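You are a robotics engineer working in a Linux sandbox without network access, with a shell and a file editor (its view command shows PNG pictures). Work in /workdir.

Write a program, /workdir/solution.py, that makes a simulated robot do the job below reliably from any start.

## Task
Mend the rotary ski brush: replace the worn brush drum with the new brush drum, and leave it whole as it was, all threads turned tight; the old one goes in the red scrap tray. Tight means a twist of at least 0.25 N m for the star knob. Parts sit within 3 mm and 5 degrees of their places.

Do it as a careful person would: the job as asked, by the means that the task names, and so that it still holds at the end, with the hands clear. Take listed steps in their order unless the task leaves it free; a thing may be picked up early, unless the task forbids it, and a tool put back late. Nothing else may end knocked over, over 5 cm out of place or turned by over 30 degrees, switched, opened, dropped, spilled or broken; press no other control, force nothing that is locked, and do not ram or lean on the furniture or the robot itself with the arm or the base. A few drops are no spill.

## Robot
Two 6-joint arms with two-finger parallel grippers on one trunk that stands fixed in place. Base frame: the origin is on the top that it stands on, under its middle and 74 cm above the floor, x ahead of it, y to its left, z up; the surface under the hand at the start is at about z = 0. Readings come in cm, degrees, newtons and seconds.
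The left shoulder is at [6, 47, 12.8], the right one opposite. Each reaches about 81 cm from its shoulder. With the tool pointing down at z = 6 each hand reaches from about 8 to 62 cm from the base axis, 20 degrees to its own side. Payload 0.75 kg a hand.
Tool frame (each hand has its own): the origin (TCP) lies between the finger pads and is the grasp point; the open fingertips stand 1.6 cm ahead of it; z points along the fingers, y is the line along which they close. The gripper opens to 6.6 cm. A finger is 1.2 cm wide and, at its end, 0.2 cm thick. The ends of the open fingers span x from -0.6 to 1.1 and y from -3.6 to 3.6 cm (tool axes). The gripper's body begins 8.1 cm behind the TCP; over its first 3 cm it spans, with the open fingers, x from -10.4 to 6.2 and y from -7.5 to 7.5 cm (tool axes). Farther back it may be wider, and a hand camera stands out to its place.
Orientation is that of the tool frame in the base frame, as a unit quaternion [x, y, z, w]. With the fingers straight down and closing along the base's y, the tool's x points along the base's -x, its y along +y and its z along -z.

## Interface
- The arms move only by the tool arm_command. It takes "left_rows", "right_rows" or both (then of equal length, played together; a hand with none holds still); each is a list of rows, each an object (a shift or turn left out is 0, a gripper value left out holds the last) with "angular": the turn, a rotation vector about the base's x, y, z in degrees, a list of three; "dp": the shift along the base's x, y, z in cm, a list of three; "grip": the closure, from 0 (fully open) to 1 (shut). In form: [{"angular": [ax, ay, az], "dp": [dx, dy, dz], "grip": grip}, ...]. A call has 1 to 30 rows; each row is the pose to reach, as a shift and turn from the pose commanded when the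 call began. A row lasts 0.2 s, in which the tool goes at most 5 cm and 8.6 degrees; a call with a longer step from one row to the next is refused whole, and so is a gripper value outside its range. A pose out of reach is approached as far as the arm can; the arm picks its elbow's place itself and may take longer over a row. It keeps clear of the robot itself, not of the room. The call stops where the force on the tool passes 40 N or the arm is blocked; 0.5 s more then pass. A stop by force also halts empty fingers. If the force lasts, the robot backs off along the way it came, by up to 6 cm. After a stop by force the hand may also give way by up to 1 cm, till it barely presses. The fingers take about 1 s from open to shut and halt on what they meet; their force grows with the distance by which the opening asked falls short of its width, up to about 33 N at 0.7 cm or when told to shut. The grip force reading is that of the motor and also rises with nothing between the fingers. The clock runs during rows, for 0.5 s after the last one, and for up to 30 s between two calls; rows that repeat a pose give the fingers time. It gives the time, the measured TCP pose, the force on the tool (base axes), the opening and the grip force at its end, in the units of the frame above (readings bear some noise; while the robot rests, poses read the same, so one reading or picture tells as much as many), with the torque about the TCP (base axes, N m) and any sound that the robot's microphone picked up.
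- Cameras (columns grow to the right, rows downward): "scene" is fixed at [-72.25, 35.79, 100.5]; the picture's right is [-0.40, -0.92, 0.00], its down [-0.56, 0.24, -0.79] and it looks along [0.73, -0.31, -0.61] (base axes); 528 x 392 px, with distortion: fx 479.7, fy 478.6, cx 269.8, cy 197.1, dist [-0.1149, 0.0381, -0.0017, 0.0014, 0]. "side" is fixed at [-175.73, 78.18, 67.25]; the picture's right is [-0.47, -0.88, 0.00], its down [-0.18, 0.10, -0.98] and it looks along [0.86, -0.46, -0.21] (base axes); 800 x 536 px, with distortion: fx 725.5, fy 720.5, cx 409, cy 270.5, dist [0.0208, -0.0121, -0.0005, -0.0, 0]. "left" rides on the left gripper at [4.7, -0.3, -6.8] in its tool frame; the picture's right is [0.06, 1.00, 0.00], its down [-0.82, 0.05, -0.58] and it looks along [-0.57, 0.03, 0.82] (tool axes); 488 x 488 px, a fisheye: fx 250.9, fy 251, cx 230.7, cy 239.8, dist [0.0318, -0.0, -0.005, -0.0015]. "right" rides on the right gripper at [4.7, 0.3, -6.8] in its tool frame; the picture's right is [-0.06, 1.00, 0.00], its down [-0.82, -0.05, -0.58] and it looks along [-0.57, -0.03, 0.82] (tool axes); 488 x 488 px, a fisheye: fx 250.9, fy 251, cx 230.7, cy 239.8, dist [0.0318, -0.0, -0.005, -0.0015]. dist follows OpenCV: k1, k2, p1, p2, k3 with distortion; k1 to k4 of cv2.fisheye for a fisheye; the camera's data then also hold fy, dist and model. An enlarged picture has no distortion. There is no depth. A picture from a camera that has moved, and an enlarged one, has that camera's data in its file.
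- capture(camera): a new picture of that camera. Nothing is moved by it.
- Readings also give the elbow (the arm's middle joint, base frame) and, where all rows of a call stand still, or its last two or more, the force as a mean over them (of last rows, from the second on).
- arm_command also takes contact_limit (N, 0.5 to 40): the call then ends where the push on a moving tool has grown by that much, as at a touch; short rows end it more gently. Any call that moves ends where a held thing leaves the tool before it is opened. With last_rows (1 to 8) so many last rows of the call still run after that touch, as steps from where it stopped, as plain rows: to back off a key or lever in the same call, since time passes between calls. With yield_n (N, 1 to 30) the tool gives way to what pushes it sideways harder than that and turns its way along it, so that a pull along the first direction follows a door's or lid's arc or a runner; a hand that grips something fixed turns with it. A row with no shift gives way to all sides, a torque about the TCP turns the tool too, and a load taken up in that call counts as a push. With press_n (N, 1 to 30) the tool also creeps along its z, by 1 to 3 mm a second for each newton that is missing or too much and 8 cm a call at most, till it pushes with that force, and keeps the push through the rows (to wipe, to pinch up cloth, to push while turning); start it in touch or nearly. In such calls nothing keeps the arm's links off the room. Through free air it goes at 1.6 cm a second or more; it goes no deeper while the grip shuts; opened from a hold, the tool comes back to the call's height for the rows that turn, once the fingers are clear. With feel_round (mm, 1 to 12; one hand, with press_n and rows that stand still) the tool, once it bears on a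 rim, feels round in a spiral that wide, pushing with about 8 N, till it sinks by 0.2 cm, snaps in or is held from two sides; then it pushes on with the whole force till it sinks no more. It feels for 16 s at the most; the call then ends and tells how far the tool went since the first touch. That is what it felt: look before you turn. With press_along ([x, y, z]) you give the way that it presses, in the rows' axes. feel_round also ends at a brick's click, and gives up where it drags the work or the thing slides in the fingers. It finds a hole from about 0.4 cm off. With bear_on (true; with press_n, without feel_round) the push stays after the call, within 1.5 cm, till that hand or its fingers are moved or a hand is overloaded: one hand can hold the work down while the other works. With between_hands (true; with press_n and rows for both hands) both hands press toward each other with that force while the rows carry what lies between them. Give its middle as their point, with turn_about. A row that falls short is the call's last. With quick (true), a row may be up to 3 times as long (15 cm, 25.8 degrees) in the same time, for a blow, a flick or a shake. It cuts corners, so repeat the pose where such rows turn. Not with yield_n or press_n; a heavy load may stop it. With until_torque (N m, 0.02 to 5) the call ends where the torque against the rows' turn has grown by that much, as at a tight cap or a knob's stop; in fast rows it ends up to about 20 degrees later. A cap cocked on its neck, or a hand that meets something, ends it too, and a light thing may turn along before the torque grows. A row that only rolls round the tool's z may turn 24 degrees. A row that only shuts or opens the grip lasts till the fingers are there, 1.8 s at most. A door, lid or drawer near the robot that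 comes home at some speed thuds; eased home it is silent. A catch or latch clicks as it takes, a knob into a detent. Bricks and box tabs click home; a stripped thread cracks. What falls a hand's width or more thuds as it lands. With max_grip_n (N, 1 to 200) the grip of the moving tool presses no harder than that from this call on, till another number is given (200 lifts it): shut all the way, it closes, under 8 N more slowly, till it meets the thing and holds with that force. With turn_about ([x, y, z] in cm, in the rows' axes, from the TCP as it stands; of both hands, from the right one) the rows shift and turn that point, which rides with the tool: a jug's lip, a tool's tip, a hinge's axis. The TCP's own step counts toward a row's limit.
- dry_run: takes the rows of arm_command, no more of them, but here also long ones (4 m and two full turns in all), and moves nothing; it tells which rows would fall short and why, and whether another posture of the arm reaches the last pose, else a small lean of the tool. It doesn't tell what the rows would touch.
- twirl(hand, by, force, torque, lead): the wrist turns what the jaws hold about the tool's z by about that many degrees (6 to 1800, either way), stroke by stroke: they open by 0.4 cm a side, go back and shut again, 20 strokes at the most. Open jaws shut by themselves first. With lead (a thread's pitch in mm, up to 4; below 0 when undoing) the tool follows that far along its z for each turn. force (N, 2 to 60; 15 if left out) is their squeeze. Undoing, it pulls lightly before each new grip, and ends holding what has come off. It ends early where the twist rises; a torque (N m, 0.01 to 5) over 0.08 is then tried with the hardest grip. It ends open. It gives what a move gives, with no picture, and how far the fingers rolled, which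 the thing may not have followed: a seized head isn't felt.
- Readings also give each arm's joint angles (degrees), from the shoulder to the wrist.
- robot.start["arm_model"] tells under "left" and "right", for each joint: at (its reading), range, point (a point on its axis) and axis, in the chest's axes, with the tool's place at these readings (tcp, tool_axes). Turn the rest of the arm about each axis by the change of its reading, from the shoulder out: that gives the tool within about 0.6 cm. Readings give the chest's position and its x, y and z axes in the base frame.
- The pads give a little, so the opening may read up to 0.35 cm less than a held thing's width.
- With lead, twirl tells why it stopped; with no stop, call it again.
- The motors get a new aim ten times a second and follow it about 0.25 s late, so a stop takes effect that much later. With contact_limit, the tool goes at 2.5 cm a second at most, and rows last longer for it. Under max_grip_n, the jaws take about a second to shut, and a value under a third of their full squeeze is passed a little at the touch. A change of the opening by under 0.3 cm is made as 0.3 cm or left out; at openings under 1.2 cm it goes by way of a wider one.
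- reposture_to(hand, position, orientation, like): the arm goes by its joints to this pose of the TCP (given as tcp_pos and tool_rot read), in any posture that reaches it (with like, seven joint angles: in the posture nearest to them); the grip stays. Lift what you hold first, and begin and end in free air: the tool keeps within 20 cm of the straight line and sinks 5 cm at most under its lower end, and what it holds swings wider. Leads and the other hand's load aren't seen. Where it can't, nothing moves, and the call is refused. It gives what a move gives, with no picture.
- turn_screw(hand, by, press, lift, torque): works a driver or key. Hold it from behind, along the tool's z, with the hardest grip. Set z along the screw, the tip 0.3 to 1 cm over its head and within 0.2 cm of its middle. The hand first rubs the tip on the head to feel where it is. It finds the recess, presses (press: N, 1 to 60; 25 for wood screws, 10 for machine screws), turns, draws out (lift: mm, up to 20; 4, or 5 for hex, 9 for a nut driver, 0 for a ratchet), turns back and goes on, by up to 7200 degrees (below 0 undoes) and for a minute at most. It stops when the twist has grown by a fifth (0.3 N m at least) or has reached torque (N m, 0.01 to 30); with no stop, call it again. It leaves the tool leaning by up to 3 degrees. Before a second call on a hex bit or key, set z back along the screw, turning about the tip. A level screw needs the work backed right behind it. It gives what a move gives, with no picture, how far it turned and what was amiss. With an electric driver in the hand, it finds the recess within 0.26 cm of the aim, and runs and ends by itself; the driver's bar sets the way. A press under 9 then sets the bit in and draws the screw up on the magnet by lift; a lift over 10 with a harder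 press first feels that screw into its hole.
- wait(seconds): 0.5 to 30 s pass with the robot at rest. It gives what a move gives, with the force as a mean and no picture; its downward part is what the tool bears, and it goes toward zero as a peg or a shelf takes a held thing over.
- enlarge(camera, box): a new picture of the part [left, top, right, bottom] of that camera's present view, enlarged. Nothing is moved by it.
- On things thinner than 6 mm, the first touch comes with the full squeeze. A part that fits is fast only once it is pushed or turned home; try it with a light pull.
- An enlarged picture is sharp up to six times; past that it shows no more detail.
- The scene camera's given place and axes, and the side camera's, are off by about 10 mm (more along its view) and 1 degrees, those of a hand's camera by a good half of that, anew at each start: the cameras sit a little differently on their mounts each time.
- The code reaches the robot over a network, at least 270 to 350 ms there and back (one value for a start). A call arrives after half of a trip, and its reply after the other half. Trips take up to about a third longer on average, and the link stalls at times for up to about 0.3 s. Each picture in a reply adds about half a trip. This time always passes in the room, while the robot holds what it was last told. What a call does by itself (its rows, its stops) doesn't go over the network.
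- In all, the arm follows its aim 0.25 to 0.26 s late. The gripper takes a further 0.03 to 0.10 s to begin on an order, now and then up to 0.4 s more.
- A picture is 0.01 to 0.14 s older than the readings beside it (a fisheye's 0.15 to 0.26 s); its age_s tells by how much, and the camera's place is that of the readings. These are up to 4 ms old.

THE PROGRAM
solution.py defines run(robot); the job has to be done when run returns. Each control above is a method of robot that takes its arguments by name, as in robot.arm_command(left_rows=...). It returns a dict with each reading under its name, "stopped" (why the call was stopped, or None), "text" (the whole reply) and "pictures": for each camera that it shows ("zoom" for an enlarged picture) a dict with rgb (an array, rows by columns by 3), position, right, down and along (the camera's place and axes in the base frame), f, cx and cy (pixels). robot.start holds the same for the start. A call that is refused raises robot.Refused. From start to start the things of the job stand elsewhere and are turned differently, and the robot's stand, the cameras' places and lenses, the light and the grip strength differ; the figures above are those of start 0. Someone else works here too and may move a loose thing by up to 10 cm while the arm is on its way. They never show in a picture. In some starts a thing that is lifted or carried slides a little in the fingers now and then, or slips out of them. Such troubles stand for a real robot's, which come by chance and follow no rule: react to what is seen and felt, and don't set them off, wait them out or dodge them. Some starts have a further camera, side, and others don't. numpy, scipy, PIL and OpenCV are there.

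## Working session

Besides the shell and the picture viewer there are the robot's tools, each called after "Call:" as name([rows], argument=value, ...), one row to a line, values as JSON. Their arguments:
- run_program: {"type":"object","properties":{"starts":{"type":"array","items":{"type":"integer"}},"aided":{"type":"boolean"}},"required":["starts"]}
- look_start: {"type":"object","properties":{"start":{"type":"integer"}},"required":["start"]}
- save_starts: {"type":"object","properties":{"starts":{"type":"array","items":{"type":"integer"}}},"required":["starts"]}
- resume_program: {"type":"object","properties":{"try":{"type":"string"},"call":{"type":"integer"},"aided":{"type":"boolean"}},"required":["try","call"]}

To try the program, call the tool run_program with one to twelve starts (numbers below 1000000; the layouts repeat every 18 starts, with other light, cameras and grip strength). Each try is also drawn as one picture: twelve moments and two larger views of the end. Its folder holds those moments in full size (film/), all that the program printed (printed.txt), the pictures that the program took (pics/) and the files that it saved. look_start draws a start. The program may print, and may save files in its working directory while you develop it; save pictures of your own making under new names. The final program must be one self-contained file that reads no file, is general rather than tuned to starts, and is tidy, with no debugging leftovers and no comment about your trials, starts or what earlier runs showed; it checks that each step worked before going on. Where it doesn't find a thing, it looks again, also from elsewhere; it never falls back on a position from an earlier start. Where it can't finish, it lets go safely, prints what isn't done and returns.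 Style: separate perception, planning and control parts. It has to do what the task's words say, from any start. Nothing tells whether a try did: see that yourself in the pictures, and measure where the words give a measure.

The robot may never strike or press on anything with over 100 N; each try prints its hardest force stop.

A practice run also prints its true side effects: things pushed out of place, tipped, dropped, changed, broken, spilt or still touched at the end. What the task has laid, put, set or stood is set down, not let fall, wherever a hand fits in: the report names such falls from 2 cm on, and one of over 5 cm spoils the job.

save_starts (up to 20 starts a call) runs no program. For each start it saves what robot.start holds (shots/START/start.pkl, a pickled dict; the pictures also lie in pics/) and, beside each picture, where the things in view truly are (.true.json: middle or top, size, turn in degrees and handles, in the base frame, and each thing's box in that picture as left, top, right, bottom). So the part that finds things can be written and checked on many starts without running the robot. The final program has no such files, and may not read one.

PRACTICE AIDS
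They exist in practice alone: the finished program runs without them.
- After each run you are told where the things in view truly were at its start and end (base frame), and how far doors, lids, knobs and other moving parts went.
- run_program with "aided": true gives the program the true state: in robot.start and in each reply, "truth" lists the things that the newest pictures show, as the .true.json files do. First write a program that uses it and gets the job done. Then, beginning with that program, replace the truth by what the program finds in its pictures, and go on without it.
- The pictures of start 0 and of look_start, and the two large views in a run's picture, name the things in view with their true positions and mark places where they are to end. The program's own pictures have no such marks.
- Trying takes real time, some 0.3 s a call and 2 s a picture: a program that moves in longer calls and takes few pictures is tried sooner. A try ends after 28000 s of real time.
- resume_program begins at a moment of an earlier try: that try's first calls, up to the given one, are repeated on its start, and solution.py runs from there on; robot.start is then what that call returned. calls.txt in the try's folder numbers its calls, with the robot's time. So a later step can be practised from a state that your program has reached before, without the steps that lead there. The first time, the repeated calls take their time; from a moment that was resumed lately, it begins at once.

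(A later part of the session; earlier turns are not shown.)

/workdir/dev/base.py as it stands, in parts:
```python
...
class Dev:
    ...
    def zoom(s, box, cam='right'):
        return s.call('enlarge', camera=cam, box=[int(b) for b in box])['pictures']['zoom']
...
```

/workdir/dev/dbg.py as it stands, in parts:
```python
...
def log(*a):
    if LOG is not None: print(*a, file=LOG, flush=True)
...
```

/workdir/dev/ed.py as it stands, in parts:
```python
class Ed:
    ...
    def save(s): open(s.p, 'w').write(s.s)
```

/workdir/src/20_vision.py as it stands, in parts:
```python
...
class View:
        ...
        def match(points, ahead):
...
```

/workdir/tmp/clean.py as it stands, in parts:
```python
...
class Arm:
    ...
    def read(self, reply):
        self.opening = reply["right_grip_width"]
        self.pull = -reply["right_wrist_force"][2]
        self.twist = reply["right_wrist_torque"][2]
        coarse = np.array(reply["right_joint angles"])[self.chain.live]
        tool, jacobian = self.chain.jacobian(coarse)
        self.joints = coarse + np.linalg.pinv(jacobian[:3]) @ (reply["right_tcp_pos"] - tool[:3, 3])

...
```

```bash
cd /workdir && cat src/*.py > solution.py && python3 -c "
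from PIL import Image, ImageDraw
import glob,os
fs=sorted(glob.glob('runs/058_start452021/pics/*zoom.png'))
print(len(fs))
fs=fs[44:84]
n=len(fs); c=8
W=Image.new('RGB',(c*220,((n+c-1)//c)*220))
for i,f in enumerate(fs):
    im=Image.open(f).convert('RGB').resize((220,220)); ImageDraw.Draw(im).text((3,3),os.path.basename(f)[:3],fill='yellow')
    W.paste(im,((i%c)*220,(i//c)*220))
W.save('dev/m452021.png')
"; for r in runs/059_start452021 runs/059_start31404 runs/056_start20225 runs/054_start4036 runs/054_start6058; do echo $r; awk '/fit dust guard/{f=1} /screw_on/{f=0} f' $r/log.txt | grep -E "sight|lower|let_go" | cut -c1-230; done
```

```text
98
runs/059_start452021
   sight#45 dust guard q0.92 [ 41.08 -49.88  -0.02] y-126.5 t0.0 d [0.   0.01 0.11] | dust guard [42.3, -49.6, 4.6] y-125.0 t0 f0.0 1.0s 
    [308 594.8] lower  False p[ 41.26 -50.79   9.62] az-87 err[ 0.13 -0.05  0.04] w4.4 F[1.6, -1.0, 3.1] Tz0.0 
   sight#46 clamp disc q0.71 [ 11.22 -16.61   9.93] y-46.3 t0.0 d [0.12 0.1  0.13] | clamp disc [10.6, -16.2, 10.4] y-46.0 t0 f9.8 0.1s 
   sight#47 dust guard q0.85 [ 10.88 -16.67  15.14] y-47.4 t1.5 d [-0.16  0.14 -0.07] | dust guard [11.4, -15.4, 19.8] y-46.0 t1 f15.1 1.0s 
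    [325 616.6] lower  True p[ 11.9  -16.73  12.8 ] az-5 err[0.04 0.04 0.34] w2.29 F[3.6, -1.7, 10.2] Tz0.15 | dust guard [11.5, -15.3, 7.8] y-44.0 t0 f3.2 
 [325 616.6] let_go 
   sight#48 stand q0.84 [ 11.1  -16.71   0.07] y-46.3 t0.0 d [-0.   -0.   -0.01] | stand [10.6, -16.3, 6.6] y-45.0 t0 f0.0 0.1s 
   sight#49 dust guard q0.91 [ 11.11 -16.62   3.19] y-45.9 t0.0 d [ 0.01  0.09 -0.01] | dust guard [11.5, -15.3, 7.8] y-45.0 t0 f3.2 0.7s 
   sight#50 stand q0.86 [ 11.12 -16.73   0.1 ] y-46.3 t0.0 d [ 0.02 -0.02  0.03] | stand [10.6, -16.3, 6.6] y-45.0 t0 f0.0 0.2s 
   sight#51 dust guard q0.92 [ 11.13 -16.62   3.23] y-45.9 t0.0 d [0.01 0.1  0.03] | dust guard [11.5, -15.3, 7.8] y-45.0 t0 f3.2 0.4s 
   sight#52 star knob q0.75 [ 36.98 -37.92   0.02] y-69.7 t0.0 d [-0.02  0.    0.23] | star knob [37.0, -37.0, 1.2] y172.0 t0 f0.0 1.3s 
    [342 638.2] lower  False p[ 37.07 -37.88   1.69] az-70 err[ 0.09  0.03 -0.03] w5.79 F[1.8, 0.2, 3.5] Tz0.0 
   sight#53 dust guard q0.78 [ 11.19 -16.62   3.47] y-46.4 t0.0 d [0.07 0.11 0.27] | dust guard [11.5, -15.3, 7.8] y-45.0 t0 f3.2 0.2s 
   sight#54 star knob q0.77 [ 11.08 -16.72  14.84] y19.4 t0.2 d [ 0.    0.08 -0.35] | star knob [10.6, -16.2, 16.4] y-99.0 t0 f15.2 1.3s 
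    [356 658.6] lower  True p[ 11.1  -16.75  14.68] az20 err[-0.   -0.02  0.38] w3.54 F[1.6, -1.1, 10.7] Tz0.06 | star knob [10.6, -16.3, 14.3] y-99.0 t0 f13.1 
 [359 663.1] let_go 
   sight#55 stand q0.92 [ 11.13 -16.72   0.12] y-46.2 t0.0 d [0.01 0.01 0.02] | stand [10.6, -16.3, 6.6] y-45.0 t0 f0.0 0.1s 
   sight#56 star knob q0.81 [ 11.14 -16.67  13.12] y-30.5 t0.0 d [0.02 0.04 0.36] | star knob [10.6, -16.3, 14.3] y-149.0 t0 f13.1 0.7s 
   sight#57 star knob q0.68 [ 11.12 -16.74  12.93] y-36.9 t0.0 d [-0.03 -0.07 -0.19] | star knob [10.6, -16.3, 14.3] y-154.0 t0 f13.1 0.3s 
   sight#58 star knob q0.76 [ 11.16 -16.74  12.79] y-34.5 t0.0 d [ 0.04  0.   -0.16] | star knob [10.6, -16.3, 14.1] y87.0 t0 f12.9 0.3s 
   sight#59 star knob q0.73 [ 11.11 -16.75  12.61] y-34.8 t0.0 d [-0.05 -0.01 -0.18] | star knob [10.6, -16.3, 13.9] y-32.0 t0 f12.8 0.3s 
   sight#60 star knob q0.73 [ 11.17 -16.74  12.49] y-33.7 t0.0 d [ 0.06  0.01 -0.12] | star knob [10.6, -16.3, 13.8] y-153.0 t0 f12.6 0.3s 
   sight#61 star knob q0.75 [ 11.16 -16.71  12.3 ] y-33.1 t0.0 d [-0.01  0.04 -0.15] | star knob [10.6, -16.3, 13.6] y88.0 t0 f12.4 0.2s 
   sight#62 stand q0.92 [ 11.14 -16.71   0.13] y-46.2 t0.0 d [0.01 0.01 0.01] | stand [10.6, -16.3, 6.6] y-45.0 t0 f0.0 0.2s 
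   sight#63 dust guard q0.87 [ 11.14 -16.65   3.24] y-45.8 t0.0 d [0.01 0.06 0.04] | dust guard [11.5, -15.3, 7.8] y-44.0 t0 f3.2 0.6s 
   sight#64 scrap tray q0.98 [ 32.92 -19.3   -0.11] y18.2 t0.0 d [ 0.01  0.   -0.01] | scrap tray [32.5, -18.4, 1.5] y20.0 t0 f0.0 0.1s 
   sight#65 worn drum q0.96 [ 33.12 -19.05   0.39] y-79.4 t0.0 d [ 0.01  0.01 -0.01] | worn drum [32.7, -18.2, 3.9] y-77.0 t0 f0.4 0.8s 
runs/059_start31404
   sight#45 dust guard q1.00 [ 37.2  -54.04  -0.31] y-135.0 t0.0 d [-0.01 -0.02 -0.02] | dust guard [38.6, -54.0, 4.6] y-134.0 t0 f0.0 0.8s 
    [315 587.0] lower  False p[ 37.16 -54.95   9.26] az-95 err[ 0.04 -0.05 -0.03] w4.39 F[0.6, -0.9, 3.3] Tz0.05 
   sight#46 clamp disc q0.77 [ 11.14 -16.75   9.85] y-46.2 t0.0 d [ 0.13 -0.07  0.05] | clamp disc [10.6, -16.2, 10.4] y-46.0 t0 f9.8 0.1s 
   sight#47 dust guard q0.86 [ 11.66 -16.75  15.11] y-34.2 t0.4 d [ 0.67 -0.02 -0.03] | dust guard [11.9, -15.2, 19.7] y-33.0 t0 f15.1 1.7s 
    [332 608.8] lower  True p[ 11.19 -16.65  12.73] az-18 err[-0.02  0.09  0.36] w2.12 F[1.5, -1.8, 11.3] Tz0.08 | dust guard [11.5, -15.3, 7.8] y-45.0 t0 f3.2 
 [332 608.8] let_go 
   sight#48 stand q0.86 [ 11.03 -16.68   0.05] y-46.2 t0.0 d [ 0.02 -0.01 -0.01] | stand [10.6, -16.3, 6.6] y-45.0 t0 f0.0 0.2s 
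   sight#49 dust guard q0.95 [ 11.02 -16.65   3.19] y-46.4 t0.0 d [-0.    0.04 -0.01] | dust guard [11.5, -15.4, 7.8] y-45.0 t0 f3.2 0.5s 
   sight#50 stand q0.86 [ 11.03 -16.69   0.05] y-46.2 t0.0 d [ 0.01 -0.01 -0.  ] | stand [10.6, -16.3, 6.6] y-45.0 t0 f0.0 0.2s 
   sight#51 dust guard q0.97 [ 11.03 -16.66   3.19] y-46.5 t0.0 d [-0.01  0.03 -0.01] | dust guard [11.5, -15.4, 7.8] y-45.0 t0 f3.2 0.5s 
   sight#52 star knob q0.92 [ 37.14 -41.99  -0.35] y-78.1 t0.0 d [ 0.01 -0.01 -0.08] | star knob [37.5, -41.1, 1.2] y163.0 t0 f0.0 1.4s 
    [349 630.1] lower  False p[ 37.11 -42.     1.42] az-78 err[-0.03 -0.01  0.07] w5.7 F[1.0, 0.1, 2.0] Tz0.02 
   sight#53 dust guard q0.84 [ 10.99 -16.69   3.21] y-46.4 t0.0 d [-0.05 -0.    0.01] | dust guard [11.5, -15.4, 7.8] y-45.0 t0 f3.2 0.2s 
   sight#54 star knob q0.85 [ 10.98 -16.52  15.24] y20.3 t0.1 d [ 0.   -0.02  0.11] | star knob [10.5, -16.1, 16.5] y-98.0 t1 f15.3 1.6s 
    [364 650.3] lower  True p[ 11.05 -16.71  14.63] az20 err[0.03 0.02 0.44] w3.54 F[4.2, 6.4, 12.3] Tz0.07 | star knob [10.6, -16.3, 14.3] y-99.0 t0 f13.1 
 [367 654.8] let_go 
   sight#55 stand q0.95 [ 10.99 -16.69   0.09] y-45.5 t0.0 d [-0.05 -0.01  0.05] | stand [10.5, -16.3, 6.6] y-44.0 t0 f0.0 0.2s 
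   sight#56 star knob q0.99 [ 11.01 -16.68  13.22] y-29.4 t0.0 d [0.03 0.01 0.46] | star knob [10.5, -16.3, 14.3] y-148.0 t0 f13.1 0.7s 
   sight#57 star knob q0.94 [ 10.93 -16.72  13.06] y-35.4 t0.0 d [-0.08 -0.04 -0.05] | star knob [10.5, -16.3, 14.3] y-154.0 t0 f13.1 0.4s 
   sight#58 star knob q0.85 [ 10.98 -16.72  12.89] y-34.8 t0.0 d [ 0.05 -0.01 -0.06] | star knob [10.5, -16.3, 14.1] y86.0 t0 f12.9 0.3s 
   sight#59 star knob q0.83 [ 10.95 -16.74  12.72] y-34.7 t0.0 d [-0.03 -0.01 -0.06] | star knob [10.5, -16.3, 13.9] y-33.0 t0 f12.8 0.4s 
   sight#60 star knob q0.92 [ 10.96 -16.7   12.56] y-34.4 t0.0 d [ 0.01  0.04 -0.06] | star knob [10.5, -16.3, 13.8] y-153.0 t0 f12.6 0.3s 
   sight#61 star knob q0.92 [ 10.96 -16.72  12.38] y-34.5 t0.0 d [ 0.   -0.02 -0.07] | star knob [10.5, -16.3, 13.6] y87.0 t0 f12.4 0.3s 
   sight#62 stand q0.94 [ 10.98 -16.68   0.13] y-45.6 t0.0 d [-0.    0.01  0.03] | stand [10.5, -16.3, 6.6] y-44.0 t0 f0.0 0.2s 
   sight#63 dust guard q0.92 [ 10.95 -16.66   3.21] y-46.0 t0.0 d [-0.03  0.02  0.01] | dust guard [11.4, -15.4, 7.8] y-45.0 t0 f3.2 0.5s 
   sight#64 scrap tray q0.99 [ 33.18 -28.92  -0.3 ] y23.5 t0.0 d [-0.    0.01  0.02] | scrap tray [33.2, -28.0, 1.5] y-155.0 t0 f0.0 0.1s 
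   sight#65 worn drum q0.93 [ 33.28 -28.8    0.24] y-76.3 t0.0 d [-0.    0.02  0.  ] | worn drum [33.3, -27.9, 3.9] y-75.0 t0 f0.4 0.8s 
runs/056_start20225
   sight#45 dust guard q0.96 [ 35.29 -53.95   0.18] y-141.8 t0.0 d [ 0.02  0.03 -0.  ] | dust guard [36.2, -54.5, 4.6] y-141.0 t0 f0.0 1.3s 
    [315 598.9] lower  False p[ 35.07 -54.84   9.71] az-112 err[ 0.1  -0.1  -0.07] w4.35 F[0.4, 0.5, 2.7] Tz0.03 
   sight#46 clamp disc q0.84 [  3.21 -16.3    9.39] y-45.8 t0.0 d [-0.51  0.36 -0.41] | clamp disc [3.5, -16.2, 10.4] y-33.0 t0 f9.8 0.1s 
   sight#47 dust guard q0.85 [  3.53 -16.53  15.14] y-45.0 t1.2 d [-0.14  0.19 -0.05] | dust guard [4.4, -15.3, 19.7] y-44.0 t1 f15.1 1.6s 
    [332 620.9] lower  True p[  4.59 -16.82  12.83] az-16 err[0.04 0.1  0.42] w2.21 F[2.4, -4.2, 10.5] Tz0.13 | dust guard [4.4, -15.3, 7.8] y-45.0 t0 f3.2 
 [332 620.9] let_go 
   sight#48 stand q0.83 [  3.72 -16.66   0.11] y-45.8 t0.0 d [-0. -0.  0.] | stand [3.5, -16.2, 6.6] y-45.0 t0 f0.0 0.2s 
   sight#49 dust guard q0.96 [  3.72 -16.55   3.26] y-45.7 t0.0 d [0.   0.11 0.06] | dust guard [4.4, -15.3, 7.8] y-45.0 t0 f3.2 0.7s 
   sight#50 stand q0.82 [  3.73 -16.67   0.11] y-45.8 t0.0 d [ 0.01 -0.01 -0.01] | stand [3.5, -16.2, 6.6] y-45.0 t0 f0.0 0.2s 
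   sight#51 dust guard q0.94 [  3.72 -16.57   3.26] y-45.7 t0.0 d [-0.    0.11  0.06] | dust guard [4.4, -15.3, 7.8] y-45.0 t0 f3.2 0.4s 
   sight#52 star knob q0.88 [ 37.02 -41.84   0.18] y-76.7 t0.0 d [-0.01  0.02 -0.03] | star knob [37.2, -41.4, 1.2] y-136.0 t0 f0.0 1.3s 
    [349 641.6] lower  False p[ 37.06 -41.86   1.85] az-77 err[ 0.05 -0.02 -0.04] w5.81 F[1.6, -0.2, 2.7] Tz0.03 
   sight#53 dust guard q0.80 [  3.68 -16.42   3.45] y-45.5 t0.0 d [-0.05  0.25  0.25] | dust guard [4.4, -15.3, 7.8] y-45.0 t0 f3.2 0.2s 
   sight#54 star knob q0.81 [  3.79 -16.7   15.09] y9.4 t0.0 d [0.04 0.07 0.01] | star knob [3.6, -16.3, 16.2] y-50.0 t1 f15.0 1.7s 
    [362 658.8] lower  True p[  3.7  -16.67  14.68] az9 err[0.03 0.02 0.48] w3.54 F[5.4, 1.3, 13.5] Tz0.17 | star knob [3.5, -16.2, 14.3] y-50.0 t0 f13.1 
 [365 663.1] let_go 
   sight#55 stand q0.97 [  3.63 -16.65   0.13] y-45.6 t0.0 d [-0.09  0.02  0.02] | stand [3.5, -16.3, 6.6] y-45.0 t0 f0.0 0.2s 
   sight#56 star knob q0.94 [  3.66 -16.62  13.27] y-40.7 t0.0 d [0.03 0.03 0.51] | star knob [3.5, -16.3, 14.3] y-100.0 t0 f13.1 0.7s 
   sight#57 star knob q0.93 [  3.74 -16.63  13.12] y-46.2 t0.0 d [ 0.08 -0.   -0.  ] | star knob [3.5, -16.3, 14.3] y-105.0 t0 f13.1 0.3s 
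   sight#58 star knob q0.86 [  3.75 -16.66  12.94] y-47.2 t0.0 d [ 0.01 -0.03 -0.02] | star knob [3.5, -16.3, 14.1] y133.0 t0 f12.9 0.3s 
   sight#59 star knob q0.92 [  3.81 -16.63  12.81] y-46.1 t0.0 d [0.06 0.03 0.02] | star knob [3.6, -16.3, 13.9] y15.0 t0 f12.8 0.3s 
   sight#60 star knob q0.87 [  3.8  -16.66  12.61] y-45.5 t0.0 d [-0.01 -0.03 -0.02] | star knob [3.6, -16.3, 13.8] y-105.0 t0 f12.6 0.3s 
   sight#61 star knob q0.86 [  3.79 -16.64  12.44] y-46.4 t0.0 d [-0.01  0.02 -0.02] | star knob [3.6, -16.3, 13.6] y134.0 t0 f12.4 0.3s 
   sight#62 stand q0.97 [  3.68 -16.63   0.15] y-46.0 t0.0 d [0.05 0.02 0.02] | stand [3.6, -16.3, 6.6] y-45.0 t0 f0.0 0.2s 
   sight#63 dust guard q0.86 [  3.7  -16.59   3.28] y-45.6 t0.0 d [0.01 0.04 0.08] | dust guard [4.5, -15.4, 7.8] y-45.0 t0 f3.2 0.7s 
   sight#64 scrap tray q0.98 [ 21.82 -28.15   0.01] y91.0 t0.0 d [ 0.08  0.02 -0.05] | scrap tray [21.9, -27.8, 1.5] y92.0 t0 f0.0 0.1s 
   sight#65 worn drum q0.98 [ 22.06 -27.73   0.56] y-75.9 t0.0 d [ 0.   -0.   -0.01] | worn drum [22.1, -27.3, 3.9] y-75.0 t0 f0.4 0.8s 
runs/054_start4036
   sight#46 dust guard q1.00 [ 36.79 -46.    -0.28] y-128.7 t0.0 d [-0.03  0.    0.03] | dust guard [36.5, -46.1, 4.6] y-128.0 t0 f0.0 1.4s 
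    [310 600.6] lower  False p[ 37.   -46.83   9.32] az-89 err[0.18 0.02 0.01] w4.37 F[1.1, 0.5, 1.7] Tz0.04 
   sight#47 clamp disc q0.74 [  5.25 -16.6    9.53] y-45.4 t0.0 d [ 0.07  0.07 -0.27] | clamp disc [3.5, -16.2, 10.4] y-36.0 t0 f9.8 0.1s 
   sight#48 dust guard q0.89 [  4.9  -16.44  14.94] y-45.1 t0.3 d [-0.1   0.25 -0.12] | dust guard [4.1, -15.2, 19.7] y-45.0 t1 f15.0 1.9s 
    [328 624.1] lower  True p[  6.08 -16.73  12.62] az-6 err[0.02 0.05 0.58] w2.26 F[5.2, -4.5, 15.6] Tz0.07 | dust guard [4.4, -15.3, 7.8] y-45.0 t0 f3.2 
 [328 624.1] let_go 
   sight#49 stand q0.91 [  5.16 -16.69  -0.03] y-45.4 t0.0 d [-0.02 -0.02 -0.  ] | stand [3.5, -16.2, 6.6] y-45.0 t0 f0.0 0.2s 
   sight#50 dust guard q0.96 [  5.16 -16.73   3.12] y-44.9 t0.0 d [ 0.   -0.04 -0.08] | dust guard [4.4, -15.4, 7.8] y-44.0 t0 f3.2 0.6s 
   sight#51 stand q0.91 [  5.16 -16.67  -0.02] y-45.4 t0.0 d [-0.    0.01  0.01] | stand [3.5, -16.2, 6.6] y-45.0 t0 f0.0 0.1s 
   sight#52 dust guard q0.97 [  5.16 -16.73   3.13] y-44.9 t0.0 d [-0.   -0.06 -0.07] | dust guard [4.4, -15.4, 7.8] y-44.0 t0 f3.2 0.7s 
   sight#53 star knob q0.87 [ 34.94 -33.81  -0.37] y-61.2 t0.0 d [ 0.02 -0.01  0.01] | star knob [33.6, -33.1, 1.2] y-121.0 t0 f0.0 1.3s 
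    [345 646.0] lower  False p[ 34.93 -33.8    1.36] az-61 err[-0.    0.01  0.03] w5.77 F[-5.0, 0.3, 2.8] Tz-0.04 
   sight#54 dust guard q0.78 [  5.2  -16.76   3.07] y-44.8 t0.0 d [ 0.04 -0.08 -0.13] | dust guard [4.4, -15.4, 7.8] y-44.0 t0 f3.2 0.2s 
   sight#55 star knob q0.65 [  5.15 -16.76  14.78] y9.3 t0.2 d [ 0.    0.   -0.48] | star knob [3.4, -16.3, 16.4] y-50.0 t6 f15.0 2.2s 
    [359 665.5] lower  True p[  5.14 -16.57  14.84] az10 err[-0.01  0.09  0.38] w3.55 F[2.8, 0.4, 9.5] Tz0.02 | star knob [3.4, -16.1, 14.4] y-50.0 t6 f13.0 
   sight#56 star knob q0.86 [ 23.12 -20.02   3.07] y-29.0 t0.3 d [-0.    0.05  0.32] | star knob [21.6, -19.4, 4.5] y-89.0 t1 f3.3 2.1s 
    [374 694.1] lower  True p[ 23.01 -19.89   1.44] az-28 err[0.01 0.14 0.67] w3.55 F[1.9, -3.1, 14.6] Tz0.01 | star knob [21.6, -19.2, 1.2] y-88.0 t0 f0.0 
 [374 694.1] let_go 
   sight#57 star knob q0.86 [ 22.99 -19.94  -0.3 ] y-28.6 t0.0 d [-0.01 -0.09  0.03] | star knob [21.5, -19.3, 1.2] y-88.0 t0 f0.0 1.3s 
   sight#58 stand q0.89 [  5.17 -16.67  -0.03] y-45.4 t0.0 d [ 0.02  0.   -0.01] | stand [3.5, -16.2, 6.6] y-45.0 t0 f0.0 0.1s 
   sight#59 stand q0.88 [  5.15 -16.68  -0.02] y-45.4 t0.0 d [-0.02 -0.01  0.01] | stand [3.5, -16.2, 6.6] y-45.0 t0 f0.0 0.2s 
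   sight#60 dust guard q0.90 [  5.21 -16.68   3.14] y-45.0 t0.0 d [ 0.06 -0.   -0.06] | dust guard [4.4, -15.4, 7.8] y-45.0 t0 f3.2 0.7s 
   sight#61 star knob q0.89 [ 23.   -19.95  -0.29] y-28.6 t0.0 d [ 0.   -0.01  0.  ] | star knob [21.5, -19.3, 1.2] y-88.0 t0 f0.0 1.5s 
    [393 719.7] lower  False p[ 22.98 -19.94   1.37] az-28 err[-0.02  0.01 -0.04] w5.69 F[0.9, -0.1, 2.7] Tz-0.01 
   sight#62 dust guard q0.79 [  5.18 -16.83   3.03] y-45.0 t0.0 d [ 0.03 -0.16 -0.17] | dust guard [4.4, -15.4, 7.8] y-45.0 t0 f3.2 0.1s 
   sight#63 star knob q0.78 [  5.01 -16.59  15.36] y9.6 t0.4 d [-0.07  0.04 -0.03] | star knob [3.3, -16.2, 16.7] y-50.0 t1 f15.5 1.6s 
    [407 738.6] lower  True p[  5.24 -16.71  14.53] az10 err[0.07 0.   0.52] w3.55 F[3.5, -4.9, 16.2] Tz-0.1 | star knob [3.5, -16.2, 14.3] y-50.0 t0 f13.1 
 [410 743.2] let_go 
   sight#64 stand q0.99 [  5.11 -16.54   0.04] y-45.4 t0.0 d [-0.04  0.13  0.06] | stand [3.5, -16.2, 6.6] y-45.0 t0 f0.0 0.2s 
   sight#65 star knob q0.94 [  5.21 -16.55  13.17] y-40.3 t0.0 d [ 0.09 -0.01  0.41] | star knob [3.5, -16.2, 14.3] y-100.0 t0 f13.1 0.7s 
   sight#66 star knob q0.90 [  5.26 -16.66  12.91] y-45.4 t0.0 d [ 0.05 -0.11 -0.21] | star knob [3.5, -16.2, 14.3] y-105.0 t0 f13.1 0.3s 
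   sight#67 star knob q0.92 [  5.26 -16.7   12.73] y-44.2 t0.0 d [ 0.   -0.04 -0.23] | star knob [3.5, -16.3, 14.1] y136.0 t0 f12.9 0.4s 
   sight#68 star knob q0.86 [  6.03 -16.73  12.53] y-47.4 t0.0 d [ 0.77 -0.03 -0.27] | star knob [4.3, -16.3, 13.9] y13.0 t0 f12.8 0.4s 
   sight#69 star knob q0.90 [  6.08 -16.71  12.39] y-45.1 t0.0 d [ 0.05  0.02 -0.24] | star knob [4.4, -16.3, 13.8] y-105.0 t0 f12.6 0.4s 
   sight#70 star knob q0.86 [  6.08 -16.73  12.24] y-45.9 t0.0 d [ 0.   -0.02 -0.23] | star knob [4.4, -16.3, 13.6] y134.0 t0 f12.4 0.4s 
   sight#71 stand q0.99 [  6.23 -16.69   0.05] y-54.3 t0.0 d [ 1.11 -0.15  0.  ] | stand [4.7, -16.3, 6.6] y-54.0 t0 f0.0 0.2s 
   sight#72 stand q0.99 [  6.33 -16.62   0.  ] y-54.3 t0.0 d [ 0.1   0.06 -0.04] | stand [4.7, -16.3, 6.6] y-54.0 t0 f0.0 0.2s 
   sight#73 dust guard q0.87 [  6.38 -16.69   3.18] y-53.9 t0.0 d [ 0.05 -0.07 -0.02] | dust guard [5.7, -15.7, 7.8] y-53.0 t0 f3.2 0.7s 
   sight#74 scrap tray q0.98 [ 53.84 -28.51  -0.45] y59.4 t0.0 d [ 0.    0.01 -0.01] | scrap tray [52.3, -27.9, 1.5] y60.0 t0 f0.0 0.2s 
   sight#75 worn drum q0.97 [ 53.7  -29.02   0.07] y-135.6 t0.0 d [-0.    0.01 -0.01] | worn drum [52.2, -28.4, 3.9] y-135.0 t0 f0.4 1.0s 
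runs/054_start6058
   sight#45 dust guard q1.00 [ 32.85 -20.02  -0.05] y-84.0 t0.0 d [-0.03  0.03 -0.07] | dust guard [35.2, -20.6, 4.6] y-85.0 t0 f0.0 1.4s 
    [308 590.2] lower  False p[ 33.45 -20.64   9.58] az-44 err[-0.01 -0.03  0.03] w4.36 F[0.8, 0.3, 2.5] Tz0.01 
   sight#46 clamp disc q0.75 [  9.52 -16.06   9.81] y-44.0 t0.0 d [ 0.1  -0.05  0.01] | clamp disc [10.6, -16.2, 10.4] y-47.0 t0 f9.8 0.1s 
   sight#47 dust guard q0.83 [  9.32 -16.04  15.23] y-43.3 t1.0 d [-0.1   0.03 -0.03] | dust guard [11.5, -15.4, 19.9] y-44.0 t0 f15.2 1.5s 
    [325 611.5] lower  True p[ 10.2  -16.    12.75] az-5 err[0.01 0.08 0.36] w2.28 F[1.7, -0.9, 10.6] Tz0.1 | dust guard [11.5, -15.3, 7.8] y-45.0 t0 f3.2 
 [325 611.5] let_go 
   sight#48 stand q0.79 [  9.43 -16.03   0.02] y-44.0 t0.0 d [ 0.01 -0.02 -0.03] | stand [10.6, -16.3, 6.6] y-45.0 t0 f0.0 0.2s 
   sight#49 dust guard q0.94 [  9.4  -15.97   3.2 ] y-44.0 t0.0 d [-0.04  0.07 -0.  ] | dust guard [11.4, -15.3, 7.8] y-45.0 t0 f3.2 0.7s 
   sight#50 stand q0.80 [  9.39 -16.     0.04] y-44.0 t0.0 d [-0.05  0.03  0.01] | stand [10.6, -16.3, 6.6] y-45.0 t0 f0.0 0.2s 
   sight#51 dust guard q0.94 [  9.35 -15.94   3.21] y-44.1 t0.0 d [-0.03  0.06  0.01] | dust guard [11.4, -15.3, 7.8] y-45.0 t0 f3.2 0.6s 
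   sight#52 star knob q0.86 [ 37.12 -51.75  -0.17] y-95.1 t0.0 d [ 0.02  0.04 -0.01] | star knob [37.6, -52.4, 1.2] y-156.0 t0 f0.0 1.5s 
    [342 633.4] lower  False p[ 37.24 -51.82   1.6 ] az-95 err[ 0.12 -0.07  0.07] w5.76 F[0.7, -1.1, 2.8] Tz0.06 
   sight#53 dust guard q0.89 [  9.36 -15.93   3.09] y-44.1 t0.0 d [-0.02  0.08 -0.11] | dust guard [11.4, -15.3, 7.8] y-45.0 t0 f3.2 0.2s 
   sight#54 star knob q0.89 [  9.33 -16.06  15.15] y15.0 t0.5 d [0.05 0.13 0.03] | star knob [10.4, -16.3, 16.4] y-46.0 t2 f15.1 2.1s 
    [355 652.5] lower  True p[  9.35 -16.01  14.67] az15 err[0.06 0.02 0.42] w3.52 F[2.7, 0.3, 11.3] Tz-0.07 | star knob [10.6, -16.3, 14.3] y-46.0 t0 f13.1 
 [358 656.9] let_go 
   sight#55 stand q0.92 [  9.37 -15.98   0.08] y-44.0 t0.0 d [-0.02  0.03  0.04] | stand [10.6, -16.3, 6.6] y-45.0 t0 f0.0 0.2s 
   sight#56 star knob q0.95 [  9.4  -15.97  13.18] y-35.1 t0.0 d [0.03 0.01 0.42] | star knob [10.6, -16.3, 14.3] y-96.0 t0 f13.1 0.8s 
   sight#57 star knob q0.88 [  9.44 -15.99  13.01] y-40.7 t0.0 d [ 0.03 -0.03 -0.11] | star knob [10.6, -16.3, 14.3] y-102.0 t0 f13.1 0.4s 
   sight#58 star knob q0.91 [  9.48 -15.98  12.82] y-39.9 t0.0 d [ 0.04  0.01 -0.14] | star knob [10.6, -16.3, 14.1] y139.0 t0 f12.9 0.4s 
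   sight#59 star knob q0.87 [  9.42 -16.    12.66] y-41.2 t0.0 d [-0.05 -0.02 -0.14] | star knob [10.6, -16.3, 13.9] y18.0 t0 f12.8 0.3s 
   sight#60 star knob q0.89 [  9.44 -15.99  12.48] y-41.3 t0.0 d [ 0.02  0.01 -0.15] | star knob [10.6, -16.3, 13.8] y-103.0 t0 f12.6 0.4s 
   sight#61 star knob q0.94 [  9.46 -16.01  12.35] y-40.9 t0.0 d [ 0.02 -0.02 -0.12] | star knob [10.6, -16.3, 13.6] y138.0 t0 f12.4 0.4s 
   sight#62 stand q0.92 [  9.38 -15.99   0.07] y-44.0 t0.0 d [ 0.01 -0.02 -0.01] | stand [10.6, -16.3, 6.6] y-45.0 t0 f0.0 0.2s 
   sight#63 dust guard q0.87 [  9.35 -15.94   3.24] y-44.2 t0.0 d [-0.03  0.05  0.04] | dust guard [11.4, -15.3, 7.8] y-45.0 t0 f3.2 0.8s 
   sight#64 scrap tray q0.99 [ 28.68 -36.5   -0.17] y2.1 t0.0 d [-0.03  0.01 -0.  ] | scrap tray [29.5, -37.0, 1.5] y-179.0 t0 f0.0 0.2s 
   sight#65 worn drum q0.98 [ 28.81 -36.66   0.38] y-104.1 t0.0 d [-0.01  0.    0.01] | worn drum [29.6, -37.2, 3.9] y-105.0 t0 f0.4 0.9s 
```

View /workdir/dev/m452021.png

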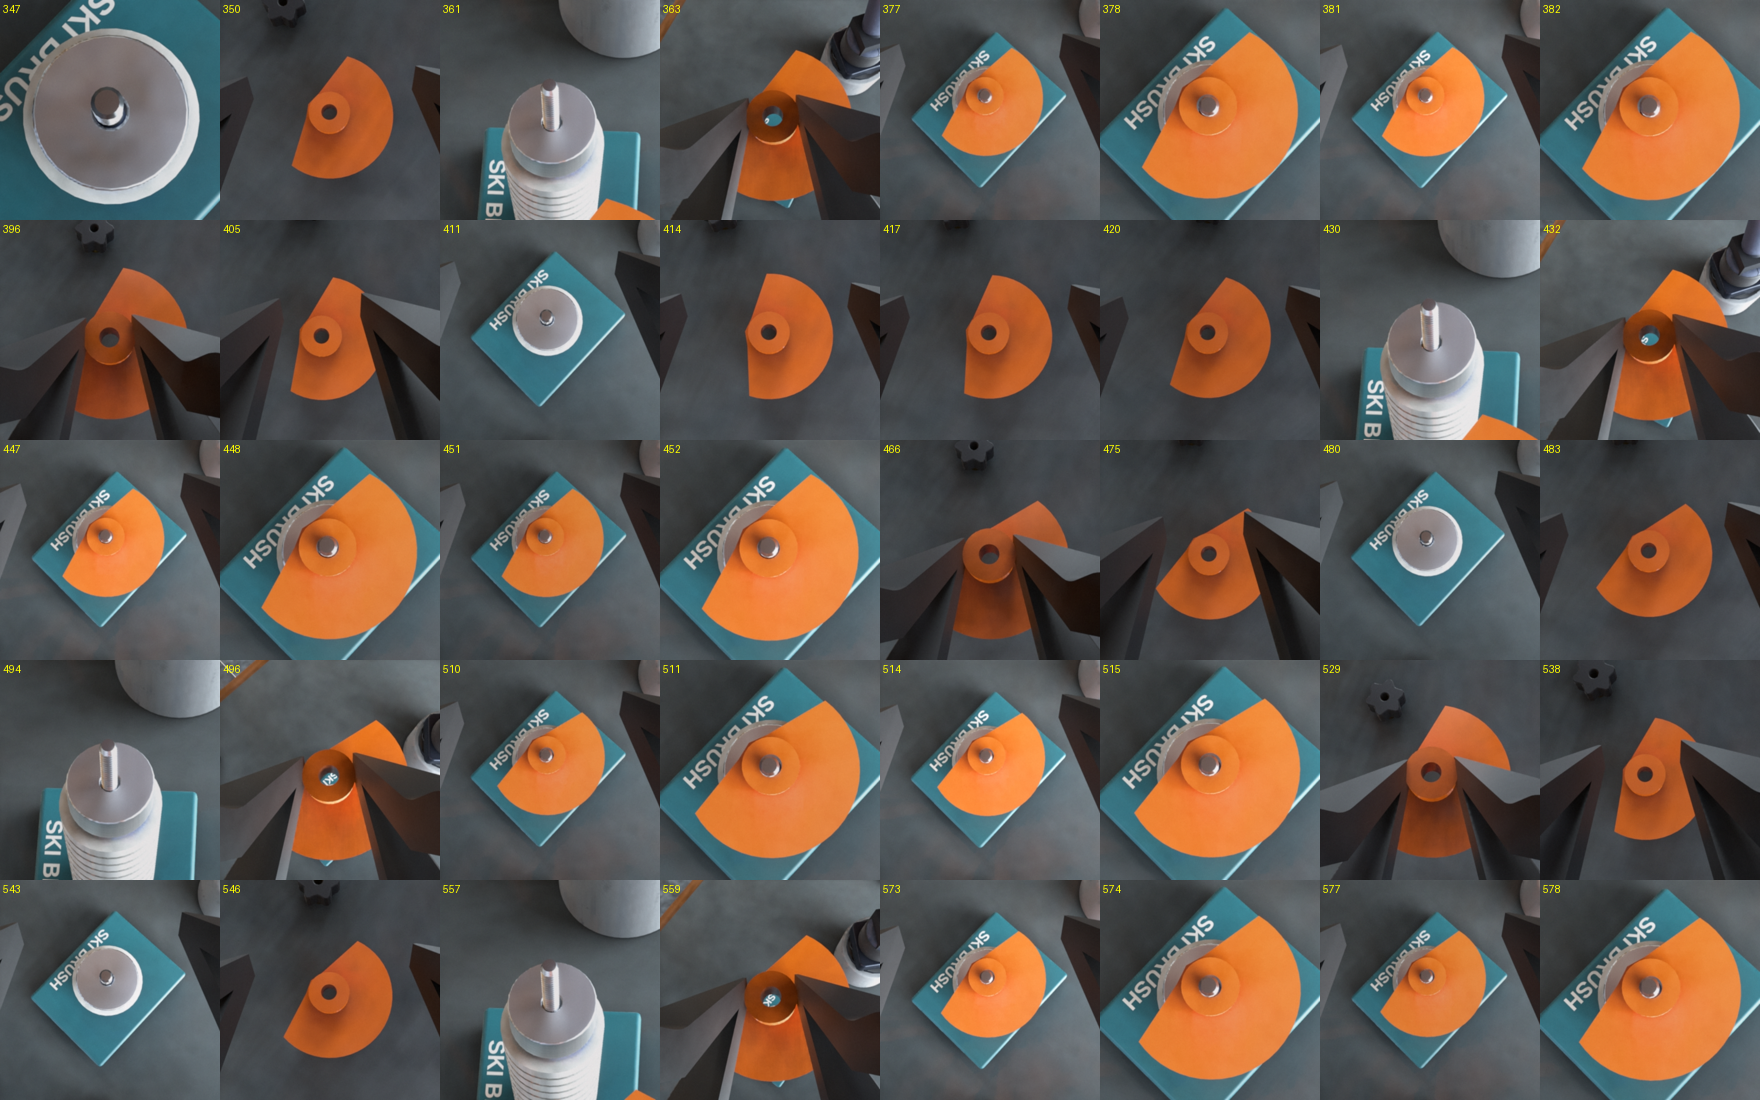

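```bash
cd /workdir && cat > dev/t50.py <<'E'
import re,glob,sys,numpy as np
np.set_printoptions(precision=1,suppress=True,linewidth=200)
def h(a): return np.array([np.cos(np.radians(a)),np.sin(np.radians(a))])
files=sorted(glob.glob('runs/0[3-9]*/log.txt')) if len(sys.argv)<2 else sys.argv[1:]
num=lambda s:np.array([float(x) for x in re.findall(r'-?\d+\.?\d*',s)])
for f in files:
    L=open(f).read().split('\n'); out={1:[],-1:[]}; st={1:[],-1:[]}
    for i,l in enumerate(L):
        m=re.match(r'\s+\[\d+ [\d.]+\] turn (-?\d+) (-?\d+)\s+p\[(.*?)\].*F\[(.*?)\] Tz(\S+).*stand \[(.*?)\] y(\S+)',l)
        if not m: continue
        a,b=float(m[1]),float(m[2]); way=1 if b>a else -1
        st[way].append(np.r_[num(m[6])[:2],float(m[7])])
        if abs(a-b)<45 or i+1>=len(L): continue
        n=re.match(r'\s+\[\d+ [\d.]+\] follow\s+5 .*F\[(.*?)\] Tz(\S+)',L[i+1])
        if not n: continue
        P=(num(m[4])+num(n[1]))[:2]; u=h(a)-h(b); u/=np.linalg.norm(u); v=np.array([-u[1],u[0]])
        out[way].append((P@u,P@v,float(m[5])))
    s=f.split('/')[1].ljust(16)
    for way in (1,-1):
        o=np.array(out[way])
        if len(o)<10: s+=' '*62; continue
        d=st[way][-1]-st[way][0]
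        s+=f" | x{st[way][0][0]:4.1f} u{o[:,0].mean():5.1f}±{o[:,0].std():3.1f} v{o[:,1].mean():5.1f}±{o[:,1].std():3.1f} Tz/u{np.polyfit(o[:,0],o[:,2],1)[0]:6.3f} drift {np.hypot(*d[:2]):3.1f} {d[2]:3.0f}"
    if s[16:].strip(): print(s)
E
python3 dev/t50.py | tail -70
```

```text
032_start91      | x 7.1 u  3.3±1.0 v  1.8±0.8 Tz/u-0.006 drift 0.0   0                                                              
032_start94      | x 3.5 u  4.5±1.0 v  2.6±0.8 Tz/u 0.000 drift 0.1   0                                                              
032_start95      | x10.6 u  2.3±1.8 v  0.5±1.0 Tz/u-0.001 drift 0.0   0                                                              
032_start96      | x10.6 u  2.9±1.1 v  1.0±1.0 Tz/u 0.005 drift 0.0   0 | x10.6 u -2.0±1.9 v -1.4±1.1 Tz/u-0.001 drift 0.0   0
032_start98      | x10.6 u  2.5±1.1 v -0.1±0.9 Tz/u 0.001 drift 0.0   0                                                              
032_start99      | x10.6 u  3.1±1.5 v  0.4±1.2 Tz/u-0.002 drift 0.0   0 | x10.6 u -0.6±1.9 v -1.0±1.0 Tz/u 0.001 drift 0.0   0
033_start95                                                                    | x10.6 u  0.4±2.4 v -0.9±0.9 Tz/u 0.002 drift 0.0   0
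036_start108     | x 3.5 u  4.0±1.0 v  3.0±1.0 Tz/u-0.002 drift 0.0   0                                                              
036_start109     | x 7.1 u  3.2±1.1 v  1.9±0.8 Tz/u 0.009 drift 0.0   0                                                              
036_start110     | x10.6 u  4.0±1.3 v -0.2±1.2 Tz/u-0.002 drift 0.0   0                                                              
036_start111     | x 3.5 u  4.1±1.1 v  1.9±1.0 Tz/u 0.000 drift 0.0   0                                                              
036_start112     | x 3.5 u  4.9±1.3 v  2.4±1.3 Tz/u-0.005 drift 0.1   0                                                              
036_start116     | x10.6 u  4.2±1.6 v -0.2±0.9 Tz/u 0.005 drift 0.1   0                                                              
036_start117     | x10.6 u  2.5±1.4 v  0.2±0.7 Tz/u 0.001 drift 0.0   0                                                              
036_start118     | x10.6 u  3.7±1.3 v  1.1±0.7 Tz/u 0.006 drift 0.0   0                                                              
037_start126     | x 3.5 u  3.5±1.1 v  3.1±1.5 Tz/u 0.002 drift 0.0   0 | x 3.5 u  0.9±3.0 v -2.2±1.8 Tz/u-0.008 drift 0.2  -1
037_start127     | x 7.1 u  3.6±1.3 v  2.0±1.0 Tz/u 0.000 drift 0.0   0 | x 7.1 u  2.7±1.7 v -0.7±1.4 Tz/u 0.003 drift 0.1  -1
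037_start128     | x10.6 u  2.2±1.7 v  0.3±1.0 Tz/u 0.005 drift 0.0   0 | x10.6 u  0.2±1.7 v -1.2±0.9 Tz/u-0.002 drift 0.0   0
037_start129     | x 3.5 u  2.6±0.9 v  1.7±1.3 Tz/u-0.002 drift 0.0   0 | x 3.5 u  1.9±2.5 v -1.4±1.5 Tz/u 0.000 drift 0.1   0
037_start130     | x 3.6 u  4.2±1.3 v  1.9±1.1 Tz/u 0.001 drift 0.1   0 | x 3.5 u  1.3±2.4 v -1.7±1.5 Tz/u 0.008 drift 0.0   0
037_start131     | x10.6 u  3.2±1.2 v  0.3±0.8 Tz/u 0.002 drift 0.0   0 | x10.6 u -0.7±2.3 v -1.1±1.2 Tz/u-0.005 drift 0.0   0
037_start132     | x10.6 u  3.5±1.5 v  0.8±0.9 Tz/u-0.001 drift 0.0   0 | x10.6 u -2.0±2.0 v -1.7±0.9 Tz/u-0.000 drift 0.0   0
037_start133     | x10.6 u  4.5±1.2 v -0.3±0.9 Tz/u 0.002 drift 0.0   0 | x10.6 u  1.5±2.2 v -1.1±1.0 Tz/u 0.007 drift 0.0   0
037_start134     | x10.6 u  3.4±1.3 v -0.6±1.0 Tz/u-0.002 drift 0.0   0 | x10.6 u  1.4±1.8 v -1.6±0.8 Tz/u 0.002 drift 0.0   0
037_start135     | x10.6 u  3.5±1.1 v  0.3±0.8 Tz/u 0.003 drift 0.0   0 | x10.6 u  2.7±1.3 v -0.7±1.1 Tz/u 0.005 drift 0.0   0
037_start136     | x10.6 u  2.2±1.7 v  1.2±0.8 Tz/u 0.007 drift 0.0   0 | x10.6 u  0.0±2.2 v -1.9±1.0 Tz/u 0.001 drift 0.0   0
037_start137     | x 3.5 u  2.5±1.0 v  2.2±0.8 Tz/u 0.002 drift 0.0   0 | x 3.5 u  1.1±2.1 v -2.2±1.2 Tz/u 0.001 drift 0.0   0
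038_start138     | x10.6 u  3.5±1.0 v  0.3±0.9 Tz/u-0.004 drift 0.0   0                                                              
038_start139     | x10.6 u  3.3±1.1 v  1.9±0.9 Tz/u-0.005 drift 0.0   0                                                              
038_start140     | x10.6 u  5.5±1.5 v  0.7±1.0 Tz/u-0.003 drift 0.1   0                                                              
038_start141     | x 7.1 u  3.7±1.2 v  1.8±0.9 Tz/u-0.005 drift 0.0   0                                                              
038_start142     | x 7.1 u  4.3±1.2 v  1.7±0.7 Tz/u-0.004 drift 0.0   0                                                              
038_start143     | x10.6 u  3.3±1.3 v  1.8±1.2 Tz/u-0.000 drift 0.0   0                                                              
039_start139     | x10.6 u  3.7±1.6 v  1.9±0.7 Tz/u-0.004 drift 0.0   0                                                              
039_start140     | x10.6 u  4.5±1.7 v  0.7±1.2 Tz/u 0.004 drift 0.1   0                                                              
039_start141     | x 7.1 u  4.0±1.0 v  1.9±0.8 Tz/u 0.001 drift 0.0   0                                                              
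039_start142     | x 7.1 u  4.0±1.3 v  1.7±0.8 Tz/u-0.001 drift 0.0   0                                                              
039_start143     | x10.6 u  3.0±1.2 v  2.0±0.8 Tz/u 0.005 drift 0.0   0                                                              
039_start144     | x 3.5 u  4.7±1.0 v  3.3±1.3 Tz/u 0.001 drift 0.1   0                                                              
040_start145     | x 7.1 u  3.3±1.2 v  1.5±0.7 Tz/u 0.009 drift 0.0   0 | x 7.1 u -0.7±2.1 v -1.8±1.1 Tz/u-0.002 drift 0.0   0
040_start146     | x10.6 u  3.8±1.2 v -0.0±0.9 Tz/u 0.007 drift 0.0   0 | x10.6 u  0.5±1.8 v -1.5±0.9 Tz/u-0.004 drift 0.0   0
040_start147     | x 3.5 u  3.2±1.1 v  2.1±1.0 Tz/u 0.002 drift 0.0   0 | x 3.5 u  1.6±1.9 v -1.6±1.3 Tz/u 0.005 drift 0.0   0
040_start148     | x 3.5 u  5.0±1.3 v  2.4±1.2 Tz/u-0.006 drift 0.1   0 | x 3.5 u  3.8±2.4 v -0.5±1.4 Tz/u 0.004 drift 0.2  -1
040_start149     | x10.6 u  1.9±1.4 v  0.1±0.8 Tz/u 0.002 drift 0.0   0 | x10.6 u  0.9±1.4 v -1.4±0.6 Tz/u-0.002 drift 0.0   0
040_start150     | x10.6 u  1.8±1.2 v  0.6±0.9 Tz/u 0.003 drift 0.0   0 | x10.6 u -0.7±1.5 v -1.2±1.0 Tz/u-0.002 drift 0.0   0
040_start151     | x10.6 u  4.0±1.4 v -0.2±1.1 Tz/u 0.004 drift 0.0   0 | x10.6 u  1.2±1.7 v -1.4±1.1 Tz/u 0.006 drift 0.0   0
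040_start152     | x10.6 u  4.4±1.5 v -0.2±0.9 Tz/u 0.001 drift 0.0   0 | x10.6 u  1.6±2.2 v -1.5±1.1 Tz/u 0.001 drift 0.0   0
040_start153     | x10.6 u  3.4±1.5 v  0.7±0.8 Tz/u 0.000 drift 0.0   0 | x10.6 u  0.3±1.8 v -0.7±0.9 Tz/u-0.001 drift 0.0   0
040_start154     | x10.6 u  4.3±1.2 v  1.5±0.7 Tz/u 0.003 drift 0.0   0 | x10.6 u -2.4±1.7 v -2.7±0.9 Tz/u 0.002 drift 0.0   0
040_start155     | x 3.5 u  4.3±1.0 v  2.0±0.9 Tz/u-0.001 drift 0.0   0 | x 3.5 u  0.9±2.3 v -1.9±1.1 Tz/u-0.003 drift 0.1  -1
040_start156     | x10.6 u  3.2±1.4 v  0.4±0.6 Tz/u 0.002 drift 0.0   0 | x10.6 u  1.0±1.7 v -1.1±1.0 Tz/u-0.002 drift 0.0   0
041_start157     | x10.6 u  4.1±1.7 v  1.4±0.8 Tz/u 0.002 drift 0.0   0                                                              
041_start158     | x10.6 u  3.7±1.5 v  0.5±1.1 Tz/u 0.001 drift 0.0   0                                                              
041_start159     | x 7.1 u  3.5±1.0 v  2.2±1.0 Tz/u 0.008 drift 0.0   0                                                              
041_start160     | x 7.1 u  4.4±1.1 v  1.9±0.9 Tz/u 0.001 drift 0.0   0                                                              
041_start161     | x10.6 u  2.6±1.2 v  2.7±1.0 Tz/u 0.005 drift 0.0   0                                                              
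041_start162     | x 3.5 u  4.7±1.4 v  3.4±1.3 Tz/u-0.000 drift 0.1   0                                                              
041_start163     | x 7.1 u  2.8±1.3 v  1.8±0.9 Tz/u 0.001 drift 0.0   0                                                              
041_start164     | x10.6 u  4.4±1.2 v  0.1±0.9 Tz/u-0.002 drift 0.0   0                                                              
041_start165     | x 3.5 u  4.4±1.1 v  2.6±0.9 Tz/u 0.002 drift 0.1   0                                                              
041_start166     | x 3.5 u  4.7±1.0 v  2.1±1.1 Tz/u 0.001 drift 0.1   0                                                              
051_start167     | x10.6 u  2.9±1.7 v  0.3±0.7 Tz/u 0.001 drift 0.0   0 | x10.6 u  0.1±1.8 v -0.8±0.7 Tz/u 0.001 drift 0.0   0
051_start173     | x 3.5 u  3.1±1.2 v  2.0±1.1 Tz/u-0.004 drift 0.0   0 | x 3.5 u  2.2±1.6 v -1.3±1.1 Tz/u 0.003 drift 0.0   0
051_start177     | x 7.1 u  4.3±0.9 v  2.4±0.9 Tz/u 0.004 drift 0.0   0 | x 7.1 u  1.6±2.0 v -0.7±1.0 Tz/u-0.005 drift 0.0   0
054_start3025    | x 7.1 u  3.5±1.7 v  2.1±0.7 Tz/u-0.001 drift 0.1   0 | x 7.0 u  1.5±2.3 v -1.5±1.3 Tz/u-0.001 drift 0.1   0
054_start4036    | x 3.5 u  3.9±1.3 v  2.4±1.2 Tz/u 0.003 drift 0.0   0 | x 3.5 u  3.8±3.0 v -0.6±1.6 Tz/u 0.007 drift 1.2  -9
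054_start6058    | x10.6 u  4.1±1.0 v  1.3±0.7 Tz/u-0.003 drift 0.0   0 | x10.6 u  0.1±1.7 v -2.4±0.8 Tz/u 0.001 drift 0.0   0
056_start20225   | x 3.5 u  4.4±1.2 v  2.7±1.1 Tz/u-0.008 drift 0.1   0 | x 3.5 u  3.1±2.6 v -1.5±1.5 Tz/u-0.003 drift 0.1   0
059_start31404   | x10.6 u  2.9±1.3 v  0.5±0.9 Tz/u 0.002 drift 0.0   0 | x10.5 u  0.6±1.4 v -1.1±1.1 Tz/u-0.002 drift 0.0   0
059_start452021  | x10.6 u  3.3±1.3 v  0.1±0.8 Tz/u-0.003 drift 0.0   0 | x10.6 u  0.2±2.1 v -1.1±0.9 Tz/u-0.001 drift 0.0   0
```

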